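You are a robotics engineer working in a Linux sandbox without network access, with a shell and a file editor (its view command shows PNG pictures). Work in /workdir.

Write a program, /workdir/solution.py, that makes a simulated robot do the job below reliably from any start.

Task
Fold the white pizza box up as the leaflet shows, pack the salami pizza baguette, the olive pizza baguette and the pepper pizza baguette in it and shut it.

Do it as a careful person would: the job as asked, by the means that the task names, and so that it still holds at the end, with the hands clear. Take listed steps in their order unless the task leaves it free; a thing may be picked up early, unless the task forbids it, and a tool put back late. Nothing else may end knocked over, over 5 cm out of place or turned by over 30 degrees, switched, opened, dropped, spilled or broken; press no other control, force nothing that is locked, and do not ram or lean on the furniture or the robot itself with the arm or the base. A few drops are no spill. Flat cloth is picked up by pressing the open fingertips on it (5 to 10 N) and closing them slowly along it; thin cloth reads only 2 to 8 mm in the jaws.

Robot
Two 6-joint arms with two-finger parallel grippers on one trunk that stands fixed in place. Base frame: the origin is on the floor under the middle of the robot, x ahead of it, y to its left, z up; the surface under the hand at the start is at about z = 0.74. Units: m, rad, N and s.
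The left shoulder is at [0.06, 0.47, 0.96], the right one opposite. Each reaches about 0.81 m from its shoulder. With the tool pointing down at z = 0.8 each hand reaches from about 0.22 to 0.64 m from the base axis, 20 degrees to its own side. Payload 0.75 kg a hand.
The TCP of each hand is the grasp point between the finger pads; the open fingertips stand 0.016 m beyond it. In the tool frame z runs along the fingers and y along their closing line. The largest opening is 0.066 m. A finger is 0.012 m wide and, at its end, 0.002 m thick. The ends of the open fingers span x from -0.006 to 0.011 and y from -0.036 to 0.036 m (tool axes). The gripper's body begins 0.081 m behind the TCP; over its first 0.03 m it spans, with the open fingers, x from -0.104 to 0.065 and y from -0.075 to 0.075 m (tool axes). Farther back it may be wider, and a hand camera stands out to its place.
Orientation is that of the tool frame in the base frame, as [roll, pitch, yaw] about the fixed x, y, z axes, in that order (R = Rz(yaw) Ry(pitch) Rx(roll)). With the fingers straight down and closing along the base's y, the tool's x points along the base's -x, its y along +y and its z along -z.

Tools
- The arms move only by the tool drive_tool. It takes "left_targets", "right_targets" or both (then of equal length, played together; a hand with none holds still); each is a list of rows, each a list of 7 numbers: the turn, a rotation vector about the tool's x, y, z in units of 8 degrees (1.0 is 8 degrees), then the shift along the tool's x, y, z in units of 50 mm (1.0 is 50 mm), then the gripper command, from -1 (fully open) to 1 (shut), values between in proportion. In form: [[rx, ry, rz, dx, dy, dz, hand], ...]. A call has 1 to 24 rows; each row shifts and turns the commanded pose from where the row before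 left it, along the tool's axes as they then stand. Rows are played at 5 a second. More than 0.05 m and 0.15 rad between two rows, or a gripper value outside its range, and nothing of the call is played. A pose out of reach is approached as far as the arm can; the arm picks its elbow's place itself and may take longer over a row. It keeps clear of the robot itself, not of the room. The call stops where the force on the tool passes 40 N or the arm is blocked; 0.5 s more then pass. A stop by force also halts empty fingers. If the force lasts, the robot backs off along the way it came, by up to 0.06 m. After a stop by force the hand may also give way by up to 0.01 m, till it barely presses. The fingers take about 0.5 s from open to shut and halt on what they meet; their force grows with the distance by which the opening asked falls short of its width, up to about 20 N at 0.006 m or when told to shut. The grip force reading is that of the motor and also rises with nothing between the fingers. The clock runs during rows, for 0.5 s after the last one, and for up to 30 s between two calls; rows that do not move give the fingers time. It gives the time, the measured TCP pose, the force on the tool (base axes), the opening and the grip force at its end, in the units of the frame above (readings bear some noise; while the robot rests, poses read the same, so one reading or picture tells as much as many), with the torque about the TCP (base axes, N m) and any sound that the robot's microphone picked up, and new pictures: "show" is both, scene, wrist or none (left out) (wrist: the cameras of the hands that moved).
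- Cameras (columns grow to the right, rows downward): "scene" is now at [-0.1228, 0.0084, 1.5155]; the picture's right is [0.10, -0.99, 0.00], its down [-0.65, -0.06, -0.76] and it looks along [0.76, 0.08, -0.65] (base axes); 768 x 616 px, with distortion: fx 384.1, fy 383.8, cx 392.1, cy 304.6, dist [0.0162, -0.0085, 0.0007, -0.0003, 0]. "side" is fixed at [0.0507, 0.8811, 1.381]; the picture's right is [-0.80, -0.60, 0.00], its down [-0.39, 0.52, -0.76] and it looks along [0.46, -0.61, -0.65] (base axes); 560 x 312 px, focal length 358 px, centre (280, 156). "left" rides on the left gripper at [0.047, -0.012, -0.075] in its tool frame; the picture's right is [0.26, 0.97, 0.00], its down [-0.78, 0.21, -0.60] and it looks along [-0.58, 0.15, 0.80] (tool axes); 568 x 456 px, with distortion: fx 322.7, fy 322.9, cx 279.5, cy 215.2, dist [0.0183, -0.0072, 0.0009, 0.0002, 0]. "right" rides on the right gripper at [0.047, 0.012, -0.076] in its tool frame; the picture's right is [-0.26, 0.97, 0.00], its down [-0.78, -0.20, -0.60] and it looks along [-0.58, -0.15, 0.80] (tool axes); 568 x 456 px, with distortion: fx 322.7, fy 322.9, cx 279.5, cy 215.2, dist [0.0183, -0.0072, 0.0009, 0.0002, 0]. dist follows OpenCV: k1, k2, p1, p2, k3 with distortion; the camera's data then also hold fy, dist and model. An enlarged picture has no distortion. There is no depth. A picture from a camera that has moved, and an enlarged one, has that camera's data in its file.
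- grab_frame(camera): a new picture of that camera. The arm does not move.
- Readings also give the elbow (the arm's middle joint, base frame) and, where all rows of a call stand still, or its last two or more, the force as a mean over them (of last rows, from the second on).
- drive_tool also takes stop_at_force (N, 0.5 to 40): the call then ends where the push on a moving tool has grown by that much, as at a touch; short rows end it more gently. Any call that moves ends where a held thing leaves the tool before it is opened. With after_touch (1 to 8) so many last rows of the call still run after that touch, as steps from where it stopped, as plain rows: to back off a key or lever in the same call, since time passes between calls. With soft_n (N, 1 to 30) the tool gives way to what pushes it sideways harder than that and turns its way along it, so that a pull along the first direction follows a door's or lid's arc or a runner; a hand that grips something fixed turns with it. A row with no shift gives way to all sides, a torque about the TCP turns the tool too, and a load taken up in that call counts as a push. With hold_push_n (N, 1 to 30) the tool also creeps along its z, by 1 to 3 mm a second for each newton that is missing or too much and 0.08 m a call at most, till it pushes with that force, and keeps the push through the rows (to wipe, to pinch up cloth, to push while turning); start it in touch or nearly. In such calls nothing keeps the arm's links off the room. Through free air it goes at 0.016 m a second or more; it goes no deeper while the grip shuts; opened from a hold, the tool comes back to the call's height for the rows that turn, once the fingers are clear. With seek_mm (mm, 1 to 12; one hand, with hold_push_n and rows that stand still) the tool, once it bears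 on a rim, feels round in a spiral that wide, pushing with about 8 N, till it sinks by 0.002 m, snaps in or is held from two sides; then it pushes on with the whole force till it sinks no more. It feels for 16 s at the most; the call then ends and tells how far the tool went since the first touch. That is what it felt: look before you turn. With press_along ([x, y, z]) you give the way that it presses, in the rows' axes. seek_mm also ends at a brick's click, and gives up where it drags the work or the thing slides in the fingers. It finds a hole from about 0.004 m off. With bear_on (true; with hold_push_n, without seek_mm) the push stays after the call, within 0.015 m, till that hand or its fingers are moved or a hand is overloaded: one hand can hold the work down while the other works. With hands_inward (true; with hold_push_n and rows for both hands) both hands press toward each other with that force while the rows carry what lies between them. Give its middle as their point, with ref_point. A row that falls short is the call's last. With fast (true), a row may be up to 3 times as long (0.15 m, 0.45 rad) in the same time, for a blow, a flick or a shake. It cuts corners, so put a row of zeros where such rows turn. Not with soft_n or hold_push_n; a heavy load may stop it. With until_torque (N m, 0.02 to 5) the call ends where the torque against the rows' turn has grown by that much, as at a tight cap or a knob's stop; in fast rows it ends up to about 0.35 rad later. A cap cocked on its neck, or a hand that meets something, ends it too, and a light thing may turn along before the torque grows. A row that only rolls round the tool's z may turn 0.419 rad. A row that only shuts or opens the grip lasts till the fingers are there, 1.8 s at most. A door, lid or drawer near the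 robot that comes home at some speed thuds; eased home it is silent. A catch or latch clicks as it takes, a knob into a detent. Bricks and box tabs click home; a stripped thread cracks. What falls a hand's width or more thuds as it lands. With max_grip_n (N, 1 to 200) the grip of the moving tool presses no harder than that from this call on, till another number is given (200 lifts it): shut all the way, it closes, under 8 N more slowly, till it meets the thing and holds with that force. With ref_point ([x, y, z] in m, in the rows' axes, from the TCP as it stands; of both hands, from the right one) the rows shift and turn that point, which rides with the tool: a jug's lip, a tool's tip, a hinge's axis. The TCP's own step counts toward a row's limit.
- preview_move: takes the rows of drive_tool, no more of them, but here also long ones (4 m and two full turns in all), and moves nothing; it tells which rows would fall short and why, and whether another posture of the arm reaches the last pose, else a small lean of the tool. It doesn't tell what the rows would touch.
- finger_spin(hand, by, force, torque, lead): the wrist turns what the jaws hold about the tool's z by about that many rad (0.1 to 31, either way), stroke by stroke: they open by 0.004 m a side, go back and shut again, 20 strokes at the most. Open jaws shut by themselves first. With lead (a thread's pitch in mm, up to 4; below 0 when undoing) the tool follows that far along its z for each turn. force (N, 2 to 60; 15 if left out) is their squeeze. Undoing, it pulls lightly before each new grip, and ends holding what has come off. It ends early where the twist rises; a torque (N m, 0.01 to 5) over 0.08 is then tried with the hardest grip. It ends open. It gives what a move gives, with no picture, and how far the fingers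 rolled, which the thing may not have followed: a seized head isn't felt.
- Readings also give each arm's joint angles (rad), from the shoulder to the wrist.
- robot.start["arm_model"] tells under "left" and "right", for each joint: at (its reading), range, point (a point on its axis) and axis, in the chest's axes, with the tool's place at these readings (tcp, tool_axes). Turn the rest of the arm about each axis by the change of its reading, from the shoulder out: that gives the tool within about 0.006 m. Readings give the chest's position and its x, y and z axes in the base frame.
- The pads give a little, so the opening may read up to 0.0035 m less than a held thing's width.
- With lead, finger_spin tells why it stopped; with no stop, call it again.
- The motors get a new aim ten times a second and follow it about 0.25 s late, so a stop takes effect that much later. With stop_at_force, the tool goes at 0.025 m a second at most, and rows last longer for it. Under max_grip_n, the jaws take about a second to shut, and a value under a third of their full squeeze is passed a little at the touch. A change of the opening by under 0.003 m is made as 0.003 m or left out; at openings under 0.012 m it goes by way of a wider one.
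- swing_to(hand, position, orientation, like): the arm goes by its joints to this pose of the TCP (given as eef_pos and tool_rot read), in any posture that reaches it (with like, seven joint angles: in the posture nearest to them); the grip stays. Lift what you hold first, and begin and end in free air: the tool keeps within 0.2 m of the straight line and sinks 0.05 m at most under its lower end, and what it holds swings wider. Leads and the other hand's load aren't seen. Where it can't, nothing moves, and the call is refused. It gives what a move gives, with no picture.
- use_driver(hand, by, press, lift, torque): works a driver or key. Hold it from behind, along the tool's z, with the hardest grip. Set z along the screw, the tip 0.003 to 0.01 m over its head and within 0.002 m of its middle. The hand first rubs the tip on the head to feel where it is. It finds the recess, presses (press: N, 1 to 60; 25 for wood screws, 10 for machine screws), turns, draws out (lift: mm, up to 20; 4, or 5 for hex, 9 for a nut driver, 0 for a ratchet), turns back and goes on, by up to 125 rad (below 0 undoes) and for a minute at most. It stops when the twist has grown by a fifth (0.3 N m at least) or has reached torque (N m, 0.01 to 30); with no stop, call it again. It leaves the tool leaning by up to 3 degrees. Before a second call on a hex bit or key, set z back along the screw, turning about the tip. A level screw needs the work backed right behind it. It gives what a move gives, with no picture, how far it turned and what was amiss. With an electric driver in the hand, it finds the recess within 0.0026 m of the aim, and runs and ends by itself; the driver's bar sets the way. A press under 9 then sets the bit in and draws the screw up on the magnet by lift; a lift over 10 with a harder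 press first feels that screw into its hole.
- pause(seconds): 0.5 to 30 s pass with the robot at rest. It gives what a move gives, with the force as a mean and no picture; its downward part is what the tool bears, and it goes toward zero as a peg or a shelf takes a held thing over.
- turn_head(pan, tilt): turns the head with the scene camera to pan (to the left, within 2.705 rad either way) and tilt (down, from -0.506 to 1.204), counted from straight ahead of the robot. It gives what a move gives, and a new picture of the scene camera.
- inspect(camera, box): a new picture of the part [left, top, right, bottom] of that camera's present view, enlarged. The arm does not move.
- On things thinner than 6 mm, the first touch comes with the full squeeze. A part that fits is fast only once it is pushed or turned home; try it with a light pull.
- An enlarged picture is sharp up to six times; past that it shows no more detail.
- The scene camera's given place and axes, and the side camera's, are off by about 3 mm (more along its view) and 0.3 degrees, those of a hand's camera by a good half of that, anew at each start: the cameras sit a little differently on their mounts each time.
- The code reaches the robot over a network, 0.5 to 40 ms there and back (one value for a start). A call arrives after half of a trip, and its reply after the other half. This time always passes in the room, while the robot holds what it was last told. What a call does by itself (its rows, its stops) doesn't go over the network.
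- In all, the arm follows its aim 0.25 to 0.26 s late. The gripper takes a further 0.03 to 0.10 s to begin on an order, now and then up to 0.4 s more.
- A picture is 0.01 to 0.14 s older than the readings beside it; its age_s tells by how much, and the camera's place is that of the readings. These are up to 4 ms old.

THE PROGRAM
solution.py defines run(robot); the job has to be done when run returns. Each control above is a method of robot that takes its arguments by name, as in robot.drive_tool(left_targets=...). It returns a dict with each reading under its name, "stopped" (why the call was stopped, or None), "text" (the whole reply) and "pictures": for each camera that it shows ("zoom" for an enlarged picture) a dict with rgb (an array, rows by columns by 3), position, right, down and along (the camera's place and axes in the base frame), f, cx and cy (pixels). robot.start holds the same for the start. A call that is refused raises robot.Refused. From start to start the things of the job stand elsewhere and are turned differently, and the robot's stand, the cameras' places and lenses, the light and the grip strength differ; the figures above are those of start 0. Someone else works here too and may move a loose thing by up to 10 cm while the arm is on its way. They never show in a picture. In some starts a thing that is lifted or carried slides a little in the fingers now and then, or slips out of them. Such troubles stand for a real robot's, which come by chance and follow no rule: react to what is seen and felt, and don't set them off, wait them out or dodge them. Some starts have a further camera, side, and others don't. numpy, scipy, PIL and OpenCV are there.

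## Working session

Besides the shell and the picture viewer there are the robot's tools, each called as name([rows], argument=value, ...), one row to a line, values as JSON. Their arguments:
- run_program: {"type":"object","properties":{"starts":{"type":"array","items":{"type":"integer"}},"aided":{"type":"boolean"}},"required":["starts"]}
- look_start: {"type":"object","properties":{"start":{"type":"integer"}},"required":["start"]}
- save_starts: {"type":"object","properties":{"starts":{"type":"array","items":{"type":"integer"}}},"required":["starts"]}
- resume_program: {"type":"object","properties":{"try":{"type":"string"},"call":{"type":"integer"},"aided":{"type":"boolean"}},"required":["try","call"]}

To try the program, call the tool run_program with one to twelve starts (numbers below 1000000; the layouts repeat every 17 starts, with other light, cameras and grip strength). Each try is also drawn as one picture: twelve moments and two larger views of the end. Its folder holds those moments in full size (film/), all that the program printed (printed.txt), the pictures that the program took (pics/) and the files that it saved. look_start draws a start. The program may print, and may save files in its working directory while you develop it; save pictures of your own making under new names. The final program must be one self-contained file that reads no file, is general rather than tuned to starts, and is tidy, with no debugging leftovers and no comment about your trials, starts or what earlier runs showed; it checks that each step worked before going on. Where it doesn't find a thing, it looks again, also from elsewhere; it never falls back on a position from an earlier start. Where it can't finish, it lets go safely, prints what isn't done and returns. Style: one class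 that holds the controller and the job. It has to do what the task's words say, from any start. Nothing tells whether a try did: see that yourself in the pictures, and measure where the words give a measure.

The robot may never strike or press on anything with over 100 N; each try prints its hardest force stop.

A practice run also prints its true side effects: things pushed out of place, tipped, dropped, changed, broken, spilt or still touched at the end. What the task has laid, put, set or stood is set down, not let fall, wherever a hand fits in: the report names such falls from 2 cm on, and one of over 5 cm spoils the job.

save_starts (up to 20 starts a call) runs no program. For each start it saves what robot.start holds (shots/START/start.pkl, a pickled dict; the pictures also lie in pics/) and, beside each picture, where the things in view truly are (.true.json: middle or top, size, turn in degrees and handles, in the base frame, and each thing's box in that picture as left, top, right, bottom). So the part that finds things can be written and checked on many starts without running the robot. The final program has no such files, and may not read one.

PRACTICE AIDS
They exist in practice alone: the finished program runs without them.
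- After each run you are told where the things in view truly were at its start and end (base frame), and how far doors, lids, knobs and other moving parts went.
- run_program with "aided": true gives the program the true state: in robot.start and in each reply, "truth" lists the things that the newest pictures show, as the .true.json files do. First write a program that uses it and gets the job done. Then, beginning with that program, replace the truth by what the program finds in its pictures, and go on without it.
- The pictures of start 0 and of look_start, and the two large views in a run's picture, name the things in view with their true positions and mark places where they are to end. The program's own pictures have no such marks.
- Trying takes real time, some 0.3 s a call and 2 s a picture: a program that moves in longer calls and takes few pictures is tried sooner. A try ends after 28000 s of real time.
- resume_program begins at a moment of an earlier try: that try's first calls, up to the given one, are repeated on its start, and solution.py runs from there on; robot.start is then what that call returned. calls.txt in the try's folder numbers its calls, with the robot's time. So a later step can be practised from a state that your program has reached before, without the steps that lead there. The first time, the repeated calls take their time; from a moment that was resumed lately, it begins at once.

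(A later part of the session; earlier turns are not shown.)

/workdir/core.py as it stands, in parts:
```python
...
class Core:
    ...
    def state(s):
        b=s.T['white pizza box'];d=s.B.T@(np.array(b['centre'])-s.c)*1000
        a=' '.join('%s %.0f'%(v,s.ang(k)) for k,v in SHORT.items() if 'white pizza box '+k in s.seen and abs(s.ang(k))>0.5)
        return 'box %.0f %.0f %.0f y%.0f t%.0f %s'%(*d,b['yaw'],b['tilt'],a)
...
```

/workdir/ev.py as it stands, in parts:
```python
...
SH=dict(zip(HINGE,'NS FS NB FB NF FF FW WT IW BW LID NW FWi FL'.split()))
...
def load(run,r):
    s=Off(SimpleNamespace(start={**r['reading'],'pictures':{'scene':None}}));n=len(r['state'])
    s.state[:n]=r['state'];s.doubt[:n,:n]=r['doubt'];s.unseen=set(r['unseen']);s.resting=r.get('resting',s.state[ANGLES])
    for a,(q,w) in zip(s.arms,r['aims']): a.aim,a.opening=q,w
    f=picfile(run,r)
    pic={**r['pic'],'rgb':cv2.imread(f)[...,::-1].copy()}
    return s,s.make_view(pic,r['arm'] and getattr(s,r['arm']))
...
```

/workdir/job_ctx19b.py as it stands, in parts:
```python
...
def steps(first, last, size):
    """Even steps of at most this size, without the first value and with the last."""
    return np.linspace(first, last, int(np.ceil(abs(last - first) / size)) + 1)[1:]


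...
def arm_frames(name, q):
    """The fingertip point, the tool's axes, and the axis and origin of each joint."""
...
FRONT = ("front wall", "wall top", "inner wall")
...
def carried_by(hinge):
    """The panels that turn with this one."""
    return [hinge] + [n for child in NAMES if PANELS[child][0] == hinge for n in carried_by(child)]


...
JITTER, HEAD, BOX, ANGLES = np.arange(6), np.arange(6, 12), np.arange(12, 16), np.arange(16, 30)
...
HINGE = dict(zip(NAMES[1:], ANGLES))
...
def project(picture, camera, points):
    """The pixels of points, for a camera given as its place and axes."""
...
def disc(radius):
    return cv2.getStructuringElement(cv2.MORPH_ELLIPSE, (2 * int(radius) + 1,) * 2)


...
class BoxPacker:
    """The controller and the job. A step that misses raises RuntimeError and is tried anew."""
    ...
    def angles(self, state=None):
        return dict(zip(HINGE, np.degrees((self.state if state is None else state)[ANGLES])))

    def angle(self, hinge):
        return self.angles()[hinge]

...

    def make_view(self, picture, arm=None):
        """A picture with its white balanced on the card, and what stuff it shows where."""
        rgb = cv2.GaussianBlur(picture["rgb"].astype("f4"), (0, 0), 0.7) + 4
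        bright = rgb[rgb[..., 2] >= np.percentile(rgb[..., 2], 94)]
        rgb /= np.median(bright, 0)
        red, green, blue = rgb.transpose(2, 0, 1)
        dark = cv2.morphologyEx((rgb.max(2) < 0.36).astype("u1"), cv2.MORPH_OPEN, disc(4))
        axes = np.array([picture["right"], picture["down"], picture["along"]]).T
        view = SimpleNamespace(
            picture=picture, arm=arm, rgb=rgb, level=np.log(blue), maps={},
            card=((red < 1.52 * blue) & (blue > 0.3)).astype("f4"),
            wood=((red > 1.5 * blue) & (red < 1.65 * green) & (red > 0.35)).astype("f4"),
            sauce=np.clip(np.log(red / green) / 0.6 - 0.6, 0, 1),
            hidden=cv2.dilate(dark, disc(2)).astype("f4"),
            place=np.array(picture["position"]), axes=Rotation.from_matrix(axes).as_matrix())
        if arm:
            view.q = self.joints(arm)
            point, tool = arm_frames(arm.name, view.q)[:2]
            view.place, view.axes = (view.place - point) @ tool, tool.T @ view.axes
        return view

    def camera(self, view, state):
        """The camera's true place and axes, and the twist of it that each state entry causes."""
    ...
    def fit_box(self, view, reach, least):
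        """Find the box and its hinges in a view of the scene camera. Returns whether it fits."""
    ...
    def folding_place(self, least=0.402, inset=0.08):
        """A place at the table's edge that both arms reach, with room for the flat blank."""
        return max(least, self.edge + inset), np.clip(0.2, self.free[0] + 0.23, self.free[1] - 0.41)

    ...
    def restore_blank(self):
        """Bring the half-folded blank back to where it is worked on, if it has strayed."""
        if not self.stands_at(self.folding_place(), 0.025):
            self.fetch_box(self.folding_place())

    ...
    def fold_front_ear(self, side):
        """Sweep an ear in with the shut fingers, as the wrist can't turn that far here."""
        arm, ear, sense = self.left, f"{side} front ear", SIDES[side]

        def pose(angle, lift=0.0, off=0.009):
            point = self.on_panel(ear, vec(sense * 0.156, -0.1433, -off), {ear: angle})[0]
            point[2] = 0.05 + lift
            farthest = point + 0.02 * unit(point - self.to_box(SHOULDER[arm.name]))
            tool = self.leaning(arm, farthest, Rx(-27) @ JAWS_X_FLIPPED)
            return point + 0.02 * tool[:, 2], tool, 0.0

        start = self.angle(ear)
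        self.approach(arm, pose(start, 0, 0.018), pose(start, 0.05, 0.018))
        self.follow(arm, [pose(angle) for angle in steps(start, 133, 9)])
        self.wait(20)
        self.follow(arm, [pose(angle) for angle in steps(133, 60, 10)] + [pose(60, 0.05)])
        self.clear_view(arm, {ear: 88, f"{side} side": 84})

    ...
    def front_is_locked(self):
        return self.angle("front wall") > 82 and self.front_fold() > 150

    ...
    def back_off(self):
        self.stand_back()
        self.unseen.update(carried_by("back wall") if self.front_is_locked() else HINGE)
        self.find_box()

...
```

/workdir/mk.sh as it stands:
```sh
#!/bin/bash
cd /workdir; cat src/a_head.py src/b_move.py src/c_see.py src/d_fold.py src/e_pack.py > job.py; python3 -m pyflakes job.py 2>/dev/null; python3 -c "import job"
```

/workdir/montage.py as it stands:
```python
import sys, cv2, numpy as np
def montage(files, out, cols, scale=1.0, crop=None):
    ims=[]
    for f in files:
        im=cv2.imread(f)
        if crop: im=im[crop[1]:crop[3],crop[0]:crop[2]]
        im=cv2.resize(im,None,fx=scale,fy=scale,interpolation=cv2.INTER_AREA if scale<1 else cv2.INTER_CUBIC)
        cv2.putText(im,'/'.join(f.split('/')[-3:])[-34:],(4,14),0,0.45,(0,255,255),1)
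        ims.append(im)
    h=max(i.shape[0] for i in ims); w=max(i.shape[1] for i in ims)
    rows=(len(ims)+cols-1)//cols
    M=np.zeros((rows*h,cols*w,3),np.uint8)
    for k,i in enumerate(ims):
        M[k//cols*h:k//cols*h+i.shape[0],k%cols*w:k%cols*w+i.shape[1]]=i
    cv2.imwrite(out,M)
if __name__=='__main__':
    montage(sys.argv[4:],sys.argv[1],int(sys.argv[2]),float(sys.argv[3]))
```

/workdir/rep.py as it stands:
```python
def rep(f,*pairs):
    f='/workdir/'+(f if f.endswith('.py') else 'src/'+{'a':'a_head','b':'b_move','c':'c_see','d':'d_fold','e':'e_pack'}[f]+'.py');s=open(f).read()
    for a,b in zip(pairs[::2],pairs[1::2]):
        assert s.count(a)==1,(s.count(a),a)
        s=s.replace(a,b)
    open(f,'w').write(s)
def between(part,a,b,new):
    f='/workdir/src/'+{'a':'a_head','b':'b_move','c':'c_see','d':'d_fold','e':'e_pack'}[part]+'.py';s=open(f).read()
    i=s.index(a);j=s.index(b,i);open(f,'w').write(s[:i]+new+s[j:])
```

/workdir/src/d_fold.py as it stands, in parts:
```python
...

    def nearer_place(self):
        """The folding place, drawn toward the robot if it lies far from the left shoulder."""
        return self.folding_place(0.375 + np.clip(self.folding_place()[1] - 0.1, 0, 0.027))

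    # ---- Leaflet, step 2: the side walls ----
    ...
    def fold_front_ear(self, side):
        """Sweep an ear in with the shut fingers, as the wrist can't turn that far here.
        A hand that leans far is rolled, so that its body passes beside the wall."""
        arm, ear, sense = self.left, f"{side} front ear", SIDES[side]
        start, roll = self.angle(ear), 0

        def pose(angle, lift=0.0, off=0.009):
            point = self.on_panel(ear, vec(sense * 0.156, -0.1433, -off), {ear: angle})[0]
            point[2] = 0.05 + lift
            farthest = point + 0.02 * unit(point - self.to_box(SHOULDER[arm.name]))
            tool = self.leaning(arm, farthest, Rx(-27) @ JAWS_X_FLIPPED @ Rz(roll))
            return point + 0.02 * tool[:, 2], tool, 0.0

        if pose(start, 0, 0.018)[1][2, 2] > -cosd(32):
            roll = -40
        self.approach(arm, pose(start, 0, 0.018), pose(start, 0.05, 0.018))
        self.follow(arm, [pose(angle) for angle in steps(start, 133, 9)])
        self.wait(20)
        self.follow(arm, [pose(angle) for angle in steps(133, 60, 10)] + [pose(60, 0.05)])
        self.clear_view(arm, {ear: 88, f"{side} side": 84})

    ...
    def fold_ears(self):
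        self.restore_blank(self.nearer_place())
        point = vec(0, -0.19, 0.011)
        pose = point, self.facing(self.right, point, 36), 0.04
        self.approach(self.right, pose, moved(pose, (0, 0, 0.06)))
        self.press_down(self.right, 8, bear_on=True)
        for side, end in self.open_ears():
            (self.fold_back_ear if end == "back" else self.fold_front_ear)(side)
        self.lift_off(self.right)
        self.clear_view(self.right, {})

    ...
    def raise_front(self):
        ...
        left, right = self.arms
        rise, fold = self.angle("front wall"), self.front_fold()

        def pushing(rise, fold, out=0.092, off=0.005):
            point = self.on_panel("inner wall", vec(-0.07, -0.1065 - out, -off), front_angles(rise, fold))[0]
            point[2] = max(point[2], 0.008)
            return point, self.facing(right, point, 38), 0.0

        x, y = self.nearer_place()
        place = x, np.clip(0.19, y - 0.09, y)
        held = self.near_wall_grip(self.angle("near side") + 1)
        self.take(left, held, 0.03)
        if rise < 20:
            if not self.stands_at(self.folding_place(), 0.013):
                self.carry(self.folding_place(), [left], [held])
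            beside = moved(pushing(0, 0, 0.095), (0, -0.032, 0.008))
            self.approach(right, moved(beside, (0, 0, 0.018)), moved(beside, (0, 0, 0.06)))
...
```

```bash
cd /workdir && python3 - <<'E'
from rep import rep
rep('c','''    def make_view(self, picture, arm=None):
''','''    def arm_links(self, picture, camera):
        """Where the upper arms and the forearms lie in a picture of the scene camera."""
        mask = np.zeros(picture["rgb"].shape[:2], "u1")
        for arm in self.arms:
            joints = arm_frames(arm.name, self.joints(arm))[3][1:4]
            for point in np.linspace(joints[:-1], joints[1:], 20).reshape(-1, 3):
                radius = 0.042 * picture["f"] / max((point - camera[0]) @ camera[1][:, 2], 0.1)
                pixel = np.clip(project(picture, camera, point), -5000, 5000)
                cv2.circle(mask, pixel.astype(int).tolist(), int(radius), 1, -1)
        return mask

    def make_view(self, picture, arm=None):
''')
rep('c','''        dark = cv2.morphologyEx((rgb.max(2) < 0.36).astype("u1"), cv2.MORPH_OPEN, disc(4))
        axes = np.array([picture["right"], picture["down"], picture["along"]]).T
''','''        place, axes = np.array(picture["position"]), np.array([picture[k] for k in ("right", "down", "along")]).T
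        sheen = 0 if arm else 0.32 * self.arm_links(picture, (place, axes))
        dark = cv2.morphologyEx((rgb.max(2) < 0.36 + sheen).astype("u1"), cv2.MORPH_OPEN, disc(4))
''')
rep('c','''place=np.array(picture["position"]), axes=Rotation''','''place=place, axes=Rotation''')
rep('d','''    def nearer_place(self):
        """The folding place, drawn toward the robot if it lies far from the left shoulder."""
        return self.folding_place(0.375 + np.clip(self.folding_place()[1] - 0.1, 0, 0.027))
''','''    def nearer_place(self, least):
        """The folding place, drawn toward the robot if it lies far from the left shoulder."""
        return self.folding_place(np.clip(least + self.folding_place()[1] - 0.1, least, 0.402))
''')
rep('d','self.restore_blank(self.nearer_place())','self.restore_blank(self.nearer_place(0.387))')
rep('d','x, y = self.nearer_place()','x, y = self.nearer_place(0.375)')
rep('d','start, roll = self.angle(ear), 0','start, peak, roll = self.angle(ear), 133, 0')
rep('d','            roll = -40','            peak, roll = 141, -40')
rep('d','steps(start, 133, 9)','steps(start, peak, 9)')
rep('d','steps(133, 60, 10)','steps(peak, 60, 10)')
rep('e','''        self.unseen.update(carried_by("back wall") if self.front_is_locked() else HINGE)
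''','''        settled = {"near side"} if self.angle("near back ear") > 72 else set()
        self.unseen.update(carried_by("back wall") if self.front_is_locked() else set(HINGE) - settled)
''')
E
./mk.sh; python3 ev.py runs/091_start233:243,244,270,297 runs/091_start267:249 runs/091_start199:265 runs/091_start216:256
cat > ev2.py <<'E'
import sys
from ev import *
import job_ctx19b as old
def both(a):
    run,r=a
    try: s,v=load(run,r)
    except Exception as e: return None
    st=(s.state.copy(),s.doubt.copy(),set(s.unseen),s.resting.copy());out=[]
    v0=old.BoxPacker.make_view(s,v.picture)
    if (v0.hidden!=v.hidden).mean()<0.001: return None
    for view in (v0,v):
        s.state,s.doubt,s.unseen,s.resting=st[0].copy(),st[1].copy(),set(st[2]),st[3].copy()
        ok=s.fit_box(view,*r['args']);t=r['truth'];A=s.angles()
        e=np.hypot(*(s.state[BOX]-t[0])[:2])*1000 if t else 0;ea=max([abs(A[h]-x) for h,x in t[1].items() if h not in FRONT[1:]]+[0]) if t else 0
        out.append((ok,s.share,e,ea,s.state.copy()))
    return run,r['n'],out
if __name__=='__main__':
    from multiprocessing import Pool
    jobs=[(run,r) for run in sys.argv[1:] for r in pickle.load(open(run+'/rec.pkl','rb')) if r['kind']=='box' and r['args'][0]<0.2]
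    res=[x for x in Pool(2).map(both,jobs,4) if x]
    print(len(jobs),len(res))
    a=np.array([[o[:4] for o in x[2]] for x in res],float)
    print('old',a[:,0].mean(0).round(3).tolist(),'new',a[:,1].mean(0).round(3).tolist());print('share pct',np.percentile(a[:,0,1],[0,1,5,20]).round(2).tolist(),np.percentile(a[:,1,1],[0,1,5,20]).round(2).tolist())
    for run,n,(o,w) in res:
        d=np.abs(o[4]-w[4]);
        if o[0]!=w[0] or w[1]<o[1]-0.03 or d[BOX[:2]].max()>0.001 or np.degrees(d[ANGLES].max())>4: print(run[5:],n,'old %d %.2f e%.1f a%.0f'%o[:4],'new %d %.2f e%.1f a%.0f'%w[:4],SH[list(HINGE)[d[ANGLES].argmax()]],'%.0f'%np.degrees(d[ANGLES].max()))
E
timeout 560 python3 ev2.py runs/091_start* runs/085_start* runs/086_start17*
```

```text
091_start233:243 True 0.93 (0.2s) err [ 1.4 -3. ] 0.2  NS 84/84 FS 86/86 NB 85/85 FB 85/84 FF 79/80
091_start233:244 True 0.83 (0.7s) err [ 1.6 -2.8] 0.2  NS 83/84 FS 86/86 NB 86/85 FB 85/84 FF 79/80
091_start233:270 True 0.85 (0.1s) err [ 1.1 -3. ] 0.2  NS 66/84!! FS 86/86 NB 89/85 FB 85/84 NF 6/1 FF 95/80!! IW -3/0
091_start233:297 True 0.84 (0.2s) err [ 0.9 -3.1] 0.2  NS 61/84!! FS 85/86 NB 90/85!! FB 85/84 NF -3/1 FF 95/80!! IW -5/0!!
091_start267:249 True 0.83 (0.1s) err [2.6 0.4] 0.1  NS 84/85 FS 87/86 NB 85/84 FB 84/84 FF 72/74
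091_start199:265 True 0.95 (0.2s) err [-4.5  0.5] 0.1  NS 84/84 FS 86/86 NB 85/84 FB 84/84 FF 78/80
091_start216:256 True 0.99 (0.1s) err [-2.7  1.7] 0.1  NS 84/84 FS 86/86 NB 85/84 FB 85/84 FF 80/80
2 bad of 7
2054 668
old [0.937, 0.895, 3.482, 6.353] new [0.96, 0.903, 3.467, 6.358]
share pct [0.12, 0.53, 0.72, 0.82] [0.12, 0.65, 0.74, 0.84]
091_start233 243 old 0 0.59 e3.2 a1 new 1 0.93 e3.3 a2 FF 1
091_start233 244 old 0 0.53 e3.2 a1 new 1 0.83 e3.2 a2 FF 1
091_start233 270 old 0 0.49 e4.2 a15 new 1 0.85 e3.2 a18 NF 4
091_start233 271 old 0 0.47 e4.2 a15 new 1 0.84 e3.3 a18 NF 5
091_start233 297 old 0 0.53 e4.2 a23 new 1 0.84 e3.2 a23 FF 2
091_start233 298 old 0 0.53 e4.2 a23 new 1 0.83 e3.2 a23 FF 2
091_start233 326 old 0 0.54 e4.4 a13 new 1 0.85 e3.0 a14 FL 1
091_start233 352 old 0 0.53 e4.4 a27 new 1 0.85 e2.7 a27 FF 1
091_start233 353 old 0 0.52 e4.4 a27 new 1 0.83 e2.8 a27 NB 5
091_start233 378 old 0 0.54 e4.4 a26 new 1 0.86 e3.0 a26 FL 1
091_start267 249 old 0 0.64 e2.5 a1 new 1 0.83 e2.6 a2 FF 1
085_start161 335 old 1 0.66 e8.5 a4 new 1 0.62 e8.8 a3 FW 2
085_start166 516 old 1 0.85 e3.4 a7 new 1 0.82 e3.2 a7 NF 1
086_start170 486 old 0 0.74 e9.4 a8 new 1 0.85 e9.3 a8 NS 2
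086_start170 525 old 0 0.74 e9.3 a15 new 1 0.85 e9.0 a14 NS 2
086_start170 544 old 0 0.72 e9.2 a8 new 1 0.84 e9.0 a8 NS 2
086_start170 565 old 0 0.71 e9.0 a9 new 1 0.83 e8.8 a8 NS 1
086_start177 484 old 1 0.75 e1.7 a8 new 0 0.75 e1.8 a7 FS 2
086_start177 605 old 0 0.75 e0.5 a8 new 1 0.77 e0.9 a7 NS 2
```

```bash
cd /workdir && python3 dry2.py 12 0 14 | cut -c1-250; timeout 500 python3 ev2.py runs/078_start* runs/077_start7*; python3 montage.py m1.png 4 0.52 $(for s in 199 216 250 267; do ls runs/091_start$s/pics/*_zoom.png | sort -t/ -k4 -n | tail -1; done)
```

```text
The box is folded, packed and shut.
The box is folded, packed and shut.
The box is folded, packed and shut.
L12 rows 3299 [402.  95.] [375.  95.] [410. -70.] [410. 170.] [378. -71.] r0 r0 r0 [418.   5.] 
   fold_front_ear hands 19; tuck_front/travel hands 19; tuck_front hands 18; fold_wing l q2 -1; shut_lid hands 12; push_lid hands 14
L0 rows 3490 [432. 232.] [432. 190.] [442. 127.] [442. 170.] [427. 266.] tray r [-117.  140.] l0 l0 l26 tray r [ 117. -140.] [442. 170.] [477. 170.] 
   drag r room -35; lift_off r room -15; shut_lid hands 12; push_lid hands 14
L14 rows 3170 [402. 178.] [402. 178.] [410.  13.] [410. 170.] [378.  12.] r18 r0 r26 [418.  88.] 
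   fold_wing l q2 -1; shut_lid hands 12; push_lid hands 14
1325 493
old [0.992, 0.921, 3.035, 3.109] new [0.986, 0.921, 3.036, 3.107]
share pct [0.73, 0.75, 0.8, 0.87] [0.72, 0.75, 0.8, 0.87]
078_start89 498 old 1 0.75 e4.2 a6 new 0 0.75 e4.2 a5 FS 1
078_start90 575 old 1 0.88 e4.6 a5 new 1 0.85 e4.7 a5 FWi 0
078_start96 508 old 1 0.76 e1.3 a5 new 0 0.75 e1.2 a5 FS 2
078_start96 510 old 1 0.77 e1.4 a5 new 0 0.75 e1.2 a4 NF 2
077_start75 522 old 1 0.84 e4.3 a7 new 1 0.81 e4.2 a7 NS 0
077_start75 619 old 1 0.80 e3.5 a6 new 1 0.77 e3.6 a6 FL 2
```

View /workdir/m1.png

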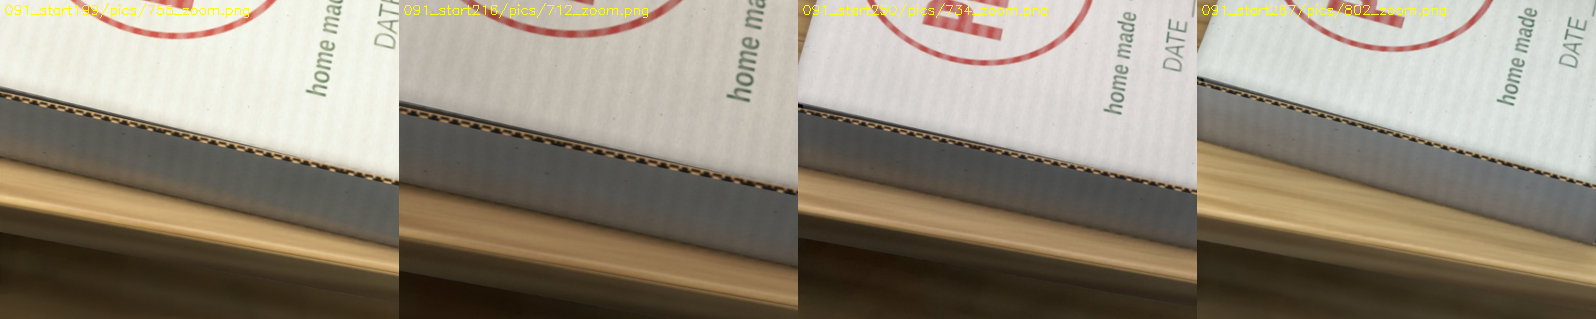

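```bash
cd /workdir && cp job.py solution.py && cp job.py job_ctx20a.py && cp -r src src_ctx20a && awk 'length>119' job.py | wc -l && python3 -m pyflakes job.py 2>/dev/null
```

```text
0
```

run_program(starts=[284,301,204,205,207,209,211,212,214,217,218,220])

```text
start 284: the program ran to its end; ended at 1588 s after 627 calls; force stops 0; side effects: none; picture: runs/092_start284/film.png
truly, at the start (base frame, m): white pizza box middle [0.452, 0.034, 0.741], turned -3.0 degrees; salami pizza baguette middle [0.438, -0.314, 0.754], turned -82.0 degrees; white pizza box inside top [0.452, 0.035, 0.743], turned -3.0 degrees; olive pizza baguette middle [0.518, -0.308, 0.754], turned -84.0 degrees; pepper pizza baguette middle [0.598, -0.303, 0.754], turned -86.0 degrees; white pizza box left side middle [0.321, 0.041, 0.741], turned to 0.0 degrees (shut 90.0, open 0.0); white pizza box left front ear middle [0.314, -0.092, 0.741], turned to -0.0 degrees (shut 90.0, open 0.0); white pizza box inner wall middle [0.442, -0.153, 0.741], turned to 0.0 degrees (shut 90.0, open 0.0); white pizza box front wall middle [0.445, -0.098, 0.741], turned to -0.0 degrees (shut 90.0, open 0.0); white pizza box left back ear middle [0.328, 0.171, 0.741], turned to 0.0 degrees (shut 90.0, open 0.0); white pizza box wall top middle [0.443, -0.125, 0.741], turned to -0.0 degrees (shut 90.0, open 0.0); white pizza box back wall middle [0.459, 0.165, 0.741], turned to -0.0 degrees (shut 90.0, open 0.0); baking tray middle [0.518, -0.308, 0.746], turned -84.0 degrees; white pizza box right side middle [0.583, 0.026, 0.741], turned to 0.0 degrees (shut 90.0, open 0.0); white pizza box right front ear middle [0.575, -0.106, 0.741], turned to -0.0 degrees (shut 90.0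, open 0.0); white pizza box right back ear middle [0.59, 0.157, 0.741], turned to 0.0 degrees (shut 90.0, open 0.0)
truly, at the end (base frame, m): white pizza box middle [0.423, -0.007, 0.741], turned -4.0 degrees; salami pizza baguette middle [0.483, -0.01, 0.753], turned -93.0 degrees; white pizza box inside top [0.423, -0.005, 0.743], turned -4.0 degrees; olive pizza baguette middle [0.359, -0.003, 0.753], turned -93.0 degrees; pepper pizza baguette middle [0.424, -0.003, 0.753], turned -94.0 degrees; green shorts middle [0.476, 0.668, 0.777], its own corners (two of the hem, then the upper outer ends) [[0.424, 0.677, 0.745], [0.43, 0.559, 0.745], [0.538, 0.545, 0.747], [0.565, 0.695, 0.747]], the middle of its top edge [0.493, 0.59, 0.745], 18% lying open; blue t-shirt middle [0.49, -0.595, 0.779], its own corners (two of the hem, then the upper outer ends) [[0.41, -0.59, 0.746], [0.485, -0.572, 0.745], [0.507, -0.693, 0.745], [0.429, -0.522, 0.747]], the middle of its top edge [0.582, -0.648, 0.746], 17% lying open; red tub middle [0.476, 0.659, 0.777], turned -90.0 degrees; white tub middle [0.481, -0.605, 0.777], turned -90.0 degrees
truly, parts that move: white pizza box left side turns from 90 (shut) to 0 (open) degrees: 0 at the start, 0 to 141.5 on the way, 89.4 at the end; white pizza box left front ear turns from 90 (shut) to 0 (open) degrees: -0 at the start, -11.9 to 139.6 on the way, 89.6 at the end; white pizza box inner wall turns from 90 (shut) to 0 (open) degrees: 0 at the start, 0 to 109.6 on the way, 92.3 at the end; white pizza box front wall turns from 90 (shut) to 0 (open) degrees: -0 at the start, -0.4 to 90.6 on the way, 89.4 at the end; white pizza box left back ear turns from 90 (shut) to 0 (open) degrees: 0 at the start, -12.2 to 150.7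 on the way, 91.5 at the end; white pizza box wall top turns from 90 (shut) to 0 (open) degrees: -0 at the start, -0.2 to 97.4 on the way, 86.9 at the end; white pizza box back wall turns from 90 (shut) to 0 (open) degrees: -0 at the start, -0.6 to 90.5 on the way, 90.5 at the end; white pizza box right side turns from 90 (shut) to 0 (open) degrees: 0 at the start, 0 to 143.7 on the way, 89.4 at the end
The box is folded, packed and shut.

start 301: the program ran to its end; ended at 1592 s after 612 calls; force stops 0; side effects: none; picture: runs/092_start301/film.png
truly, at the start (base frame, m): white pizza box middle [0.452, 0.033, 0.741], turned -3.0 degrees; salami pizza baguette middle [0.438, -0.314, 0.754], turned -82.0 degrees; white pizza box inside top [0.452, 0.035, 0.743], turned -3.0 degrees; olive pizza baguette middle [0.518, -0.309, 0.754], turned -84.0 degrees; pepper pizza baguette middle [0.598, -0.303, 0.754], turned -86.0 degrees; white pizza box left side middle [0.321, 0.04, 0.741], turned to 0.0 degrees (shut 90.0, open 0.0); white pizza box left back ear middle [0.328, 0.171, 0.741], turned to 0.0 degrees (shut 90.0, open 0.0); white pizza box left front ear middle [0.314, -0.092, 0.741], turned to -0.0 degrees (shut 90.0, open 0.0); white pizza box back wall middle [0.459, 0.164, 0.741], turned to -0.0 degrees (shut 90.0, open 0.0); white pizza box front wall middle [0.445, -0.098, 0.741], turned to -0.0 degrees (shut 90.0, open 0.0); white pizza box wall top middle [0.443, -0.126, 0.741], turned to -0.0 degrees (shut 90.0, open 0.0); white pizza box inner wall middle [0.442, -0.153, 0.741], turned to 0.0 degrees (shut 90.0, open 0.0); baking tray middle [0.518, -0.309, 0.746], turned -84.0 degrees; white pizza box right side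 middle [0.583, 0.026, 0.741], turned to 0.0 degrees (shut 90.0, open 0.0); white pizza box left lid wing middle [0.345, 0.3, 0.741], turned to 0.0 degrees (shut 90.0, open 0.0); white pizza box right back ear middle [0.59, 0.157, 0.741], turned to 0.0 degrees (shut 90.0, open 0.0)
truly, at the end (base frame, m): white pizza box middle [0.422, -0.002, 0.741], turned -2.0 degrees; salami pizza baguette middle [0.486, 0.001, 0.753], turned -93.0 degrees; white pizza box inside top [0.422, 0.0, 0.743], turned -2.0 degrees; olive pizza baguette middle [0.358, 0.003, 0.753], turned -93.0 degrees; pepper pizza baguette middle [0.421, 0.002, 0.753], turned -91.0 degrees; blue t-shirt middle [0.49, -0.595, 0.779], its own corners (two of the hem, then the upper outer ends) [[0.409, -0.59, 0.746], [0.485, -0.572, 0.745], [0.506, -0.693, 0.745], [0.429, -0.522, 0.747]], the middle of its top edge [0.582, -0.648, 0.746], 17% lying open; green shorts middle [0.477, 0.667, 0.777], its own corners (two of the hem, then the upper outer ends) [[0.425, 0.676, 0.745], [0.43, 0.559, 0.745], [0.538, 0.545, 0.747], [0.565, 0.694, 0.747]], the middle of its top edge [0.493, 0.589, 0.745], 18% lying open; white tub middle [0.481, -0.605, 0.777], turned -90.0 degrees; red tub middle [0.476, 0.658, 0.777], turned -90.0 degrees
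truly, parts that move: white pizza box left side turns from 90 (shut) to 0 (open) degrees: 0 at the start, 0 to 141.6 on the way, 89.4 at the end; white pizza box left back ear turns from 90 (shut) to 0 (open) degrees: 0 at the start, -12.3 to 150.2 on the way, 91.4 at the end; white pizza box left front ear turns from 90 (shut) to 0 (open) degrees: -0 at the start, -12 to 143 on the way, 89.6 at the end; white pizza box back wall turns from 90 (shut) to 0 (open) degrees: -0 at the start, -0.1 to 90.5 on the way, 90.5 at the end; white pizza box front wall turns from 90 (shut) to 0 (open) degrees: -0 at the start, -1.1 to 90.6 on the way, 89.4 at the end; white pizza box wall top turns from 90 (shut) to 0 (open) degrees: -0 at the start, -0.2 to 97.2 on the way, 88.1 at the end; white pizza box inner wall turns from 90 (shut) to 0 (open) degrees: 0 at the start, 0 to 109.7 on the way, 91.1 at the end; white pizza box right side turns from 90 (shut) to 0 (open) degrees: 0 at the start, 0 to 143.1 on the way, 89.4 at the end
The box is folded, packed and shut.

start 204: the program ran to its end; ended at 1526 s after 603 calls; force stops 0; side effects: none; picture: runs/092_start204/film.png
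truly, at the start (base frame, m): white pizza box middle [0.511, 0.233, 0.741], turned 8.0 degrees; salami pizza baguette middle [0.472, -0.099, 0.754], turned -87.0 degrees; white pizza box inside top [0.51, 0.234, 0.743], turned 8.0 degrees; olive pizza baguette middle [0.552, -0.1, 0.754], turned -89.0 degrees; pepper pizza baguette middle [0.633, -0.101, 0.754], turned -91.0 degrees; white pizza box left side middle [0.381, 0.215, 0.741], turned to 0.0 degrees (shut 90.0, open 0.0); white pizza box left back ear middle [0.363, 0.344, 0.741], turned to 0.0 degrees (shut 90.0, open 0.0); white pizza box back wall middle [0.493, 0.363, 0.741], turned to -0.0 degrees (shut 90.0, open 0.0); white pizza box left front ear middle [0.399, 0.084, 0.741], turned to -0.0 degrees (shut 90.0, open 0.0); white pizza box front wall middle [0.529, 0.103, 0.741], turned to -0.0 degrees (shut 90.0, open 0.0); white pizza box wall top middle [0.532, 0.075, 0.741], turned to -0.0 degrees (shut 90.0, open 0.0); white pizza box right side middle [0.64, 0.251, 0.741], turned to 0.0 degrees (shut 90.0, open 0.0); white pizza box left lid wing middle [0.355, 0.474, 0.741], turned to 0.0 degrees (shut 90.0, open 0.0); white pizza box inner wall middle [0.536, 0.048, 0.741], turned to 0.0 degrees (shut 90.0, open 0.0); white pizza box right back ear middle [0.622, 0.38, 0.741], turned to 0.0 degrees (shut 90.0, open 0.0); white pizza box lid middle [0.475, 0.488, 0.741], turned to 0.0 degrees (shut 90.0, open 0.0)
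truly, at the end (base frame, m): white pizza box middle [0.471, 0.169, 0.741], turned -2.0 degrees; salami pizza baguette middle [0.53, 0.165, 0.753], turned -99.0 degrees; white pizza box inside top [0.471, 0.171, 0.743], turned -2.0 degrees; olive pizza baguette middle [0.405, 0.171, 0.753], turned -84.0 degrees; pepper pizza baguette middle [0.468, 0.171, 0.753], turned -92.0 degrees; blue t-shirt middle [0.54, -0.395, 0.779], its own corners (two of the hem, then the upper outer ends) [[0.459, -0.39, 0.746], [0.535, -0.372, 0.745], [0.557, -0.493, 0.745], [0.479, -0.322, 0.747]], the middle of its top edge [0.632, -0.448, 0.746], 17% lying open; white tub middle [0.531, -0.405, 0.777], turned -90.0 degrees; green shorts middle [0.526, 0.868, 0.777], its own corners (two of the hem, then the upper outer ends) [[0.474, 0.877, 0.745], [0.479, 0.759, 0.745], [0.588, 0.745, 0.747], [0.614, 0.894, 0.747]], the middle of its top edge [0.543, 0.79, 0.745], 18% lying open
truly, parts that move: white pizza box left side turns from 90 (shut) to 0 (open) degrees: 0 at the start, 0 to 141.7 on the way, 89.4 at the end; white pizza box left back ear turns from 90 (shut) to 0 (open) degrees: 0 at the start, -12.4 to 149.8 on the way, 91.2 at the end; white pizza box back wall turns from 90 (shut) to 0 (open) degrees: -0 at the start, -0.6 to 90.5 on the way, 90.5 at the end; white pizza box left front ear turns from 90 (shut) to 0 (open) degrees: -0 at the start, -12.1 to 152.1 on the way, 89.6 at the end; white pizza box front wall turns from 90 (shut) to 0 (open) degrees: -0 at the start, -1 to 90.6 on the way, 89.4 at the end; white pizza box wall top turns from 90 (shut) to 0 (open) degrees: -0 at the start, -0.2 to 97.2 on the way, 90.2 at the end; white pizza box right side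 turns from 90 (shut) to 0 (open) degrees: 0 at the start, 0 to 142.7 on the way, 89.4 at the end; white pizza box left lid wing turns from 90 (shut) to 0 (open) degrees: 0 at the start, 0 to 145.7 on the way, 87.9 at the end
The box is folded, packed and shut.

start 205: the program ran to its end; ended at 1594 s after 641 calls; force stops 0; side effects: none; picture: runs/092_start205/film.png
truly, at the start (base frame, m): white pizza box middle [0.499, 0.319, 0.741], turned 11.0 degrees; salami pizza baguette middle [0.351, -0.03, 0.754], turned -88.0 degrees; white pizza box inside top [0.499, 0.32, 0.743], turned 11.0 degrees; olive pizza baguette middle [0.431, -0.033, 0.754], turned -90.0 degrees; pepper pizza baguette middle [0.511, -0.035, 0.754], turned -92.0 degrees; white pizza box left side middle [0.37, 0.294, 0.741], turned to 0.0 degrees (shut 90.0, open 0.0); baking tray middle [0.431, -0.033, 0.746], turned -90.0 degrees; white pizza box left front ear middle [0.396, 0.164, 0.741], turned to -0.0 degrees (shut 90.0, open 0.0); white pizza box left back ear middle [0.346, 0.422, 0.741], turned to 0.0 degrees (shut 90.0, open 0.0); white pizza box front wall middle [0.524, 0.19, 0.741], turned to -0.0 degrees (shut 90.0, open 0.0); white pizza box wall top middle [0.529, 0.162, 0.741], turned to -0.0 degrees (shut 90.0, open 0.0); white pizza box back wall middle [0.474, 0.447, 0.741], turned to -0.0 degrees (shut 90.0, open 0.0); white pizza box inner wall middle [0.535, 0.135, 0.741], turned to 0.0 degrees (shut 90.0, open 0.0); white pizza box left lid wing middle [0.33, 0.551, 0.741], turned to 0.0 degrees (shut 90.0, open 0.0); white pizza box right side middle [0.628, 0.343, 0.741], turned to 0.0 degrees (shut 90.0, open 0.0); blue t-shirt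 middle [0.49, -0.295, 0.779], its own corners (two of the hem, then the upper outer ends) [[0.409, -0.29, 0.746], [0.485, -0.272, 0.745], [0.506, -0.393, 0.745], [0.429, -0.222, 0.747]], the middle of its top edge [0.582, -0.348, 0.746], 17% lying open
truly, at the end (base frame, m): white pizza box middle [0.416, 0.202, 0.741], turned -1.0 degrees; salami pizza baguette middle [0.476, 0.2, 0.753], turned -95.0 degrees; white pizza box inside top [0.416, 0.203, 0.743], turned -1.0 degrees; olive pizza baguette middle [0.35, 0.199, 0.753], turned -85.0 degrees; pepper pizza baguette middle [0.412, 0.205, 0.753], turned -91.0 degrees; white pizza box left back ear middle [0.339, 0.306, 0.766], turned to 90.9 degrees (shut 90.0, open 0.0); white pizza box back wall middle [0.418, 0.308, 0.766], turned to 90.5 degrees (shut 90.0, open 0.0)
truly, parts that move: white pizza box left side turns from 90 (shut) to 0 (open) degrees: 0 at the start, 0 to 140.9 on the way, 89.5 at the end; white pizza box left front ear turns from 90 (shut) to 0 (open) degrees: -0 at the start, -10.6 to 148.8 on the way, 89.6 at the end; white pizza box left back ear turns from 90 (shut) to 0 (open) degrees: 0 at the start, -10.9 to 150.8 on the way, 90.9 at the end; white pizza box front wall turns from 90 (shut) to 0 (open) degrees: -0 at the start, -0.1 to 90.6 on the way, 89.4 at the end; white pizza box wall top turns from 90 (shut) to 0 (open) degrees: -0 at the start, -0.1 to 97.4 on the way, 88.5 at the end; white pizza box back wall turns from 90 (shut) to 0 (open) degrees: -0 at the start, -0.6 to 90.6 on the way, 90.5 at the end; white pizza box inner wall turns from 90 (shut) to 0 (open) degrees: 0 at the start, 0 to 109.8 on the way, 90.7 at the end; white pizza box left lid wing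 turns from 90 (shut) to 0 (open) degrees: 0 at the start, 0 to 145.3 on the way, 87.9 at the end
The box is folded, packed and shut.

start 207: the program ran to its end; ended at 1320 s after 505 calls; force stops 0; side effects: baking tray was pushed out of place; picture: runs/092_start207/film.png
truly, at the start (base frame, m): white pizza box middle [0.459, 0.186, 0.741], turned -13.0 degrees; salami pizza baguette middle [0.436, -0.161, 0.754], turned -95.0 degrees; white pizza box inside top [0.459, 0.188, 0.743], turned -13.0 degrees; olive pizza baguette middle [0.515, -0.174, 0.754], turned -97.0 degrees; pepper pizza baguette middle [0.594, -0.187, 0.754], turned -99.0 degrees; white pizza box left front ear middle [0.302, 0.085, 0.741], turned to -0.0 degrees (shut 90.0, open 0.0); white pizza box left side middle [0.331, 0.215, 0.741], turned to 0.0 degrees (shut 90.0, open 0.0); white pizza box front wall middle [0.43, 0.058, 0.741], turned to -0.0 degrees (shut 90.0, open 0.0); white pizza box wall top middle [0.424, 0.031, 0.741], turned to -0.0 degrees (shut 90.0, open 0.0); white pizza box inner wall middle [0.418, 0.004, 0.741], turned to 0.0 degrees (shut 90.0, open 0.0); white pizza box left back ear middle [0.36, 0.342, 0.741], turned to 0.0 degrees (shut 90.0, open 0.0); white pizza box right front ear middle [0.558, 0.028, 0.741], turned to -0.0 degrees (shut 90.0, open 0.0); white pizza box back wall middle [0.488, 0.314, 0.741], turned to -0.0 degrees (shut 90.0, open 0.0); white pizza box right side middle [0.587, 0.157, 0.741], turned to 0.0 degrees (shut 90.0, open 0.0); baking tray middle [0.515, -0.174, 0.746], turned -97.0 degrees; white pizza box right back ear middle [0.615, 0.285, 0.741], turned to 0.0 degrees (shut 90.0, open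 0.0)
truly, at the end (base frame, m): white pizza box middle [0.372, 0.086, 0.741], turned 3.0 degrees; salami pizza baguette middle [0.422, 0.093, 0.753], turned -84.0 degrees; white pizza box inside top [0.372, 0.088, 0.743], turned 3.0 degrees; olive pizza baguette middle [0.394, -0.143, 0.754], turned -97.0 degrees; pepper pizza baguette middle [0.473, -0.157, 0.754], turned -99.0 degrees; white pizza box lid flap middle [0.358, 0.338, 0.946], turned to 84.1 degrees (shut 90.0, open 0.0); blue t-shirt middle [0.49, -0.445, 0.779], its own corners (two of the hem, then the upper outer ends) [[0.409, -0.44, 0.746], [0.485, -0.422, 0.745], [0.507, -0.543, 0.745], [0.429, -0.372, 0.747]], the middle of its top edge [0.582, -0.498, 0.746], 17% lying open; white tub middle [0.481, -0.455, 0.777], turned -90.0 degrees; white pizza box lid middle [0.361, 0.293, 0.851], turned to 20.9 degrees (shut 90.0, open 0.0); white pizza box left lid wing middle [0.258, 0.274, 0.865], turned to 86.3 degrees (shut 90.0, open 0.0); green shorts middle [0.476, 0.818, 0.777], its own corners (two of the hem, then the upper outer ends) [[0.424, 0.826, 0.745], [0.429, 0.709, 0.745], [0.538, 0.695, 0.747], [0.564, 0.844, 0.747]], the middle of its top edge [0.493, 0.74, 0.745], 18% lying open; red tub middle [0.476, 0.808, 0.777], turned -90.0 degrees; white pizza box right lid wing middle [0.465, 0.286, 0.865], turned to 85.6 degrees (shut 90.0, open 0.0)
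truly, parts that move: white pizza box left front ear turns from 90 (shut) to 0 (open) degrees: -0 at the start, -12.4 to 142.2 on the way, 89.6 at the end; white pizza box left side turns from 90 (shut) to 0 (open) degrees: 0 at the start, 0 to 141.8 on the way, 90.7 at the end; white pizza box front wall turns from 90 (shut) to 0 (open) degrees: -0 at the start, -0.4 to 90.6 on the way, 89.4 at the end; white pizza box wall top turns from 90 (shut) to 0 (open) degrees: -0 at the start, -0.1 to 97.2 on the way, 89.9 at the end; white pizza box inner wall turns from 90 (shut) to 0 (open) degrees: 0 at the start, 0 to 109.4 on the way, 89.3 at the end; white pizza box left back ear turns from 90 (shut) to 0 (open) degrees: 0 at the start, -12.7 to 149.9 on the way, 88.8 at the end; white pizza box right front ear turns from 90 (shut) to 0 (open) degrees: -0 at the start, -13.6 to 144.8 on the way, 89.6 at the end; white pizza box back wall turns from 90 (shut) to 0 (open) degrees: -0 at the start, -0.5 to 79.4 on the way, 33.1 at the end
Trying to pack the olive baguette: the olive baguette is not to be seen.
Trying to pack the olive baguette: the olive baguette is not to be seen.
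Trying to pack the olive baguette: the olive baguette is not to be seen.
Trying to pack the olive baguette: the olive baguette is not to be seen.
Trying to pack the olive baguette: the olive baguette is not to be seen.
Trying to pack the olive baguette: the olive baguette is not to be seen.
Stopped: could not pack the olive baguette. Not done: pack the olive baguette, pack the pepper baguette, put the tray back, shut the lid.

start 209: the program ran to its end; ended at 1624 s after 659 calls; force stops 0; side effects: none; picture: runs/092_start209/film.png
truly, at the start (base frame, m): white pizza box middle [0.474, 0.236, 0.741], turned -10.0 degrees; salami pizza baguette middle [0.466, -0.117, 0.754], turned -88.0 degrees; white pizza box inside top [0.475, 0.238, 0.743], turned -10.0 degrees; olive pizza baguette middle [0.546, -0.12, 0.754], turned -90.0 degrees; pepper pizza baguette middle [0.626, -0.123, 0.754], turned -92.0 degrees; white pizza box left side middle [0.345, 0.259, 0.741], turned to 0.0 degrees (shut 90.0, open 0.0); white pizza box left front ear middle [0.322, 0.128, 0.741], turned to -0.0 degrees (shut 90.0, open 0.0); white pizza box inner wall middle [0.442, 0.052, 0.741], turned to 0.0 degrees (shut 90.0, open 0.0); white pizza box wall top middle [0.447, 0.079, 0.741], turned to -0.0 degrees (shut 90.0, open 0.0); white pizza box front wall middle [0.452, 0.107, 0.741], turned to -0.0 degrees (shut 90.0, open 0.0); white pizza box left back ear middle [0.368, 0.387, 0.741], turned to 0.0 degrees (shut 90.0, open 0.0); white pizza box back wall middle [0.497, 0.365, 0.741], turned to -0.0 degrees (shut 90.0, open 0.0); baking tray middle [0.546, -0.12, 0.746], turned -90.0 degrees; white pizza box right side middle [0.604,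 0.213, 0.741], turned to 0.0 degrees (shut 90.0, open 0.0); white pizza box right front ear middle [0.58, 0.083, 0.741], turned to -0.0 degrees (shut 90.0, open 0.0); white pizza box left lid wing middle [0.4, 0.514, 0.741], turned to 0.0 degrees (shut 90.0, open 0.0)
truly, at the end (base frame, m): white pizza box middle [0.42, 0.169, 0.741], turned -3.0 degrees; salami pizza baguette middle [0.485, 0.163, 0.753], turned -85.0 degrees; olive pizza baguette middle [0.358, 0.173, 0.753], turned -98.0 degrees; pepper pizza baguette middle [0.421, 0.173, 0.753], turned -93.0 degrees; blue t-shirt middle [0.49, -0.395, 0.779], its own corners (two of the hem, then the upper outer ends) [[0.409, -0.39, 0.746], [0.485, -0.372, 0.745], [0.506, -0.493, 0.745], [0.429, -0.322, 0.747]], the middle of its top edge [0.582, -0.448, 0.746], 17% lying open; white tub middle [0.481, -0.405, 0.777], turned -90.0 degrees; green shorts middle [0.477, 0.867, 0.777], its own corners (two of the hem, then the upper outer ends) [[0.425, 0.876, 0.745], [0.43, 0.759, 0.745], [0.538, 0.744, 0.747], [0.565, 0.894, 0.747]], the middle of its top edge [0.493, 0.789, 0.745], 18% lying open; red tub middle [0.476, 0.858, 0.777], turned -90.0 degrees; white pizza box left back ear middle [0.347, 0.275, 0.766], turned to 91.2 degrees (shut 90.0, open 0.0)
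truly, parts that move: white pizza box left side turns from 90 (shut) to 0 (open) degrees: 0 at the start, 0 to 141.9 on the way, 89.2 at the end; white pizza box left front ear turns from 90 (shut) to 0 (open) degrees: -0 at the start, -12.7 to 142.1 on the way, 89.6 at the end; white pizza box inner wall turns from 90 (shut) to 0 (open) degrees: 0 at the start, 0 to 109.6 on the way, 92.3 at the end; white pizza box wall top turns from 90 (shut) to 0 (open) degrees: -0 at the start, -0.1 to 97.4 on the way, 86.9 at the end; white pizza box front wall turns from 90 (shut) to 0 (open) degrees: -0 at the start, -0.3 to 90.6 on the way, 89.4 at the end; white pizza box left back ear turns from 90 (shut) to 0 (open) degrees: 0 at the start, -13 to 151.1 on the way, 91.2 at the end; white pizza box back wall turns from 90 (shut) to 0 (open) degrees: -0 at the start, -0.3 to 90.5 on the way, 90.4 at the end; white pizza box right side turns from 90 (shut) to 0 (open) degrees: 0 at the start, 0 to 143.6 on the way, 89.2 at the end
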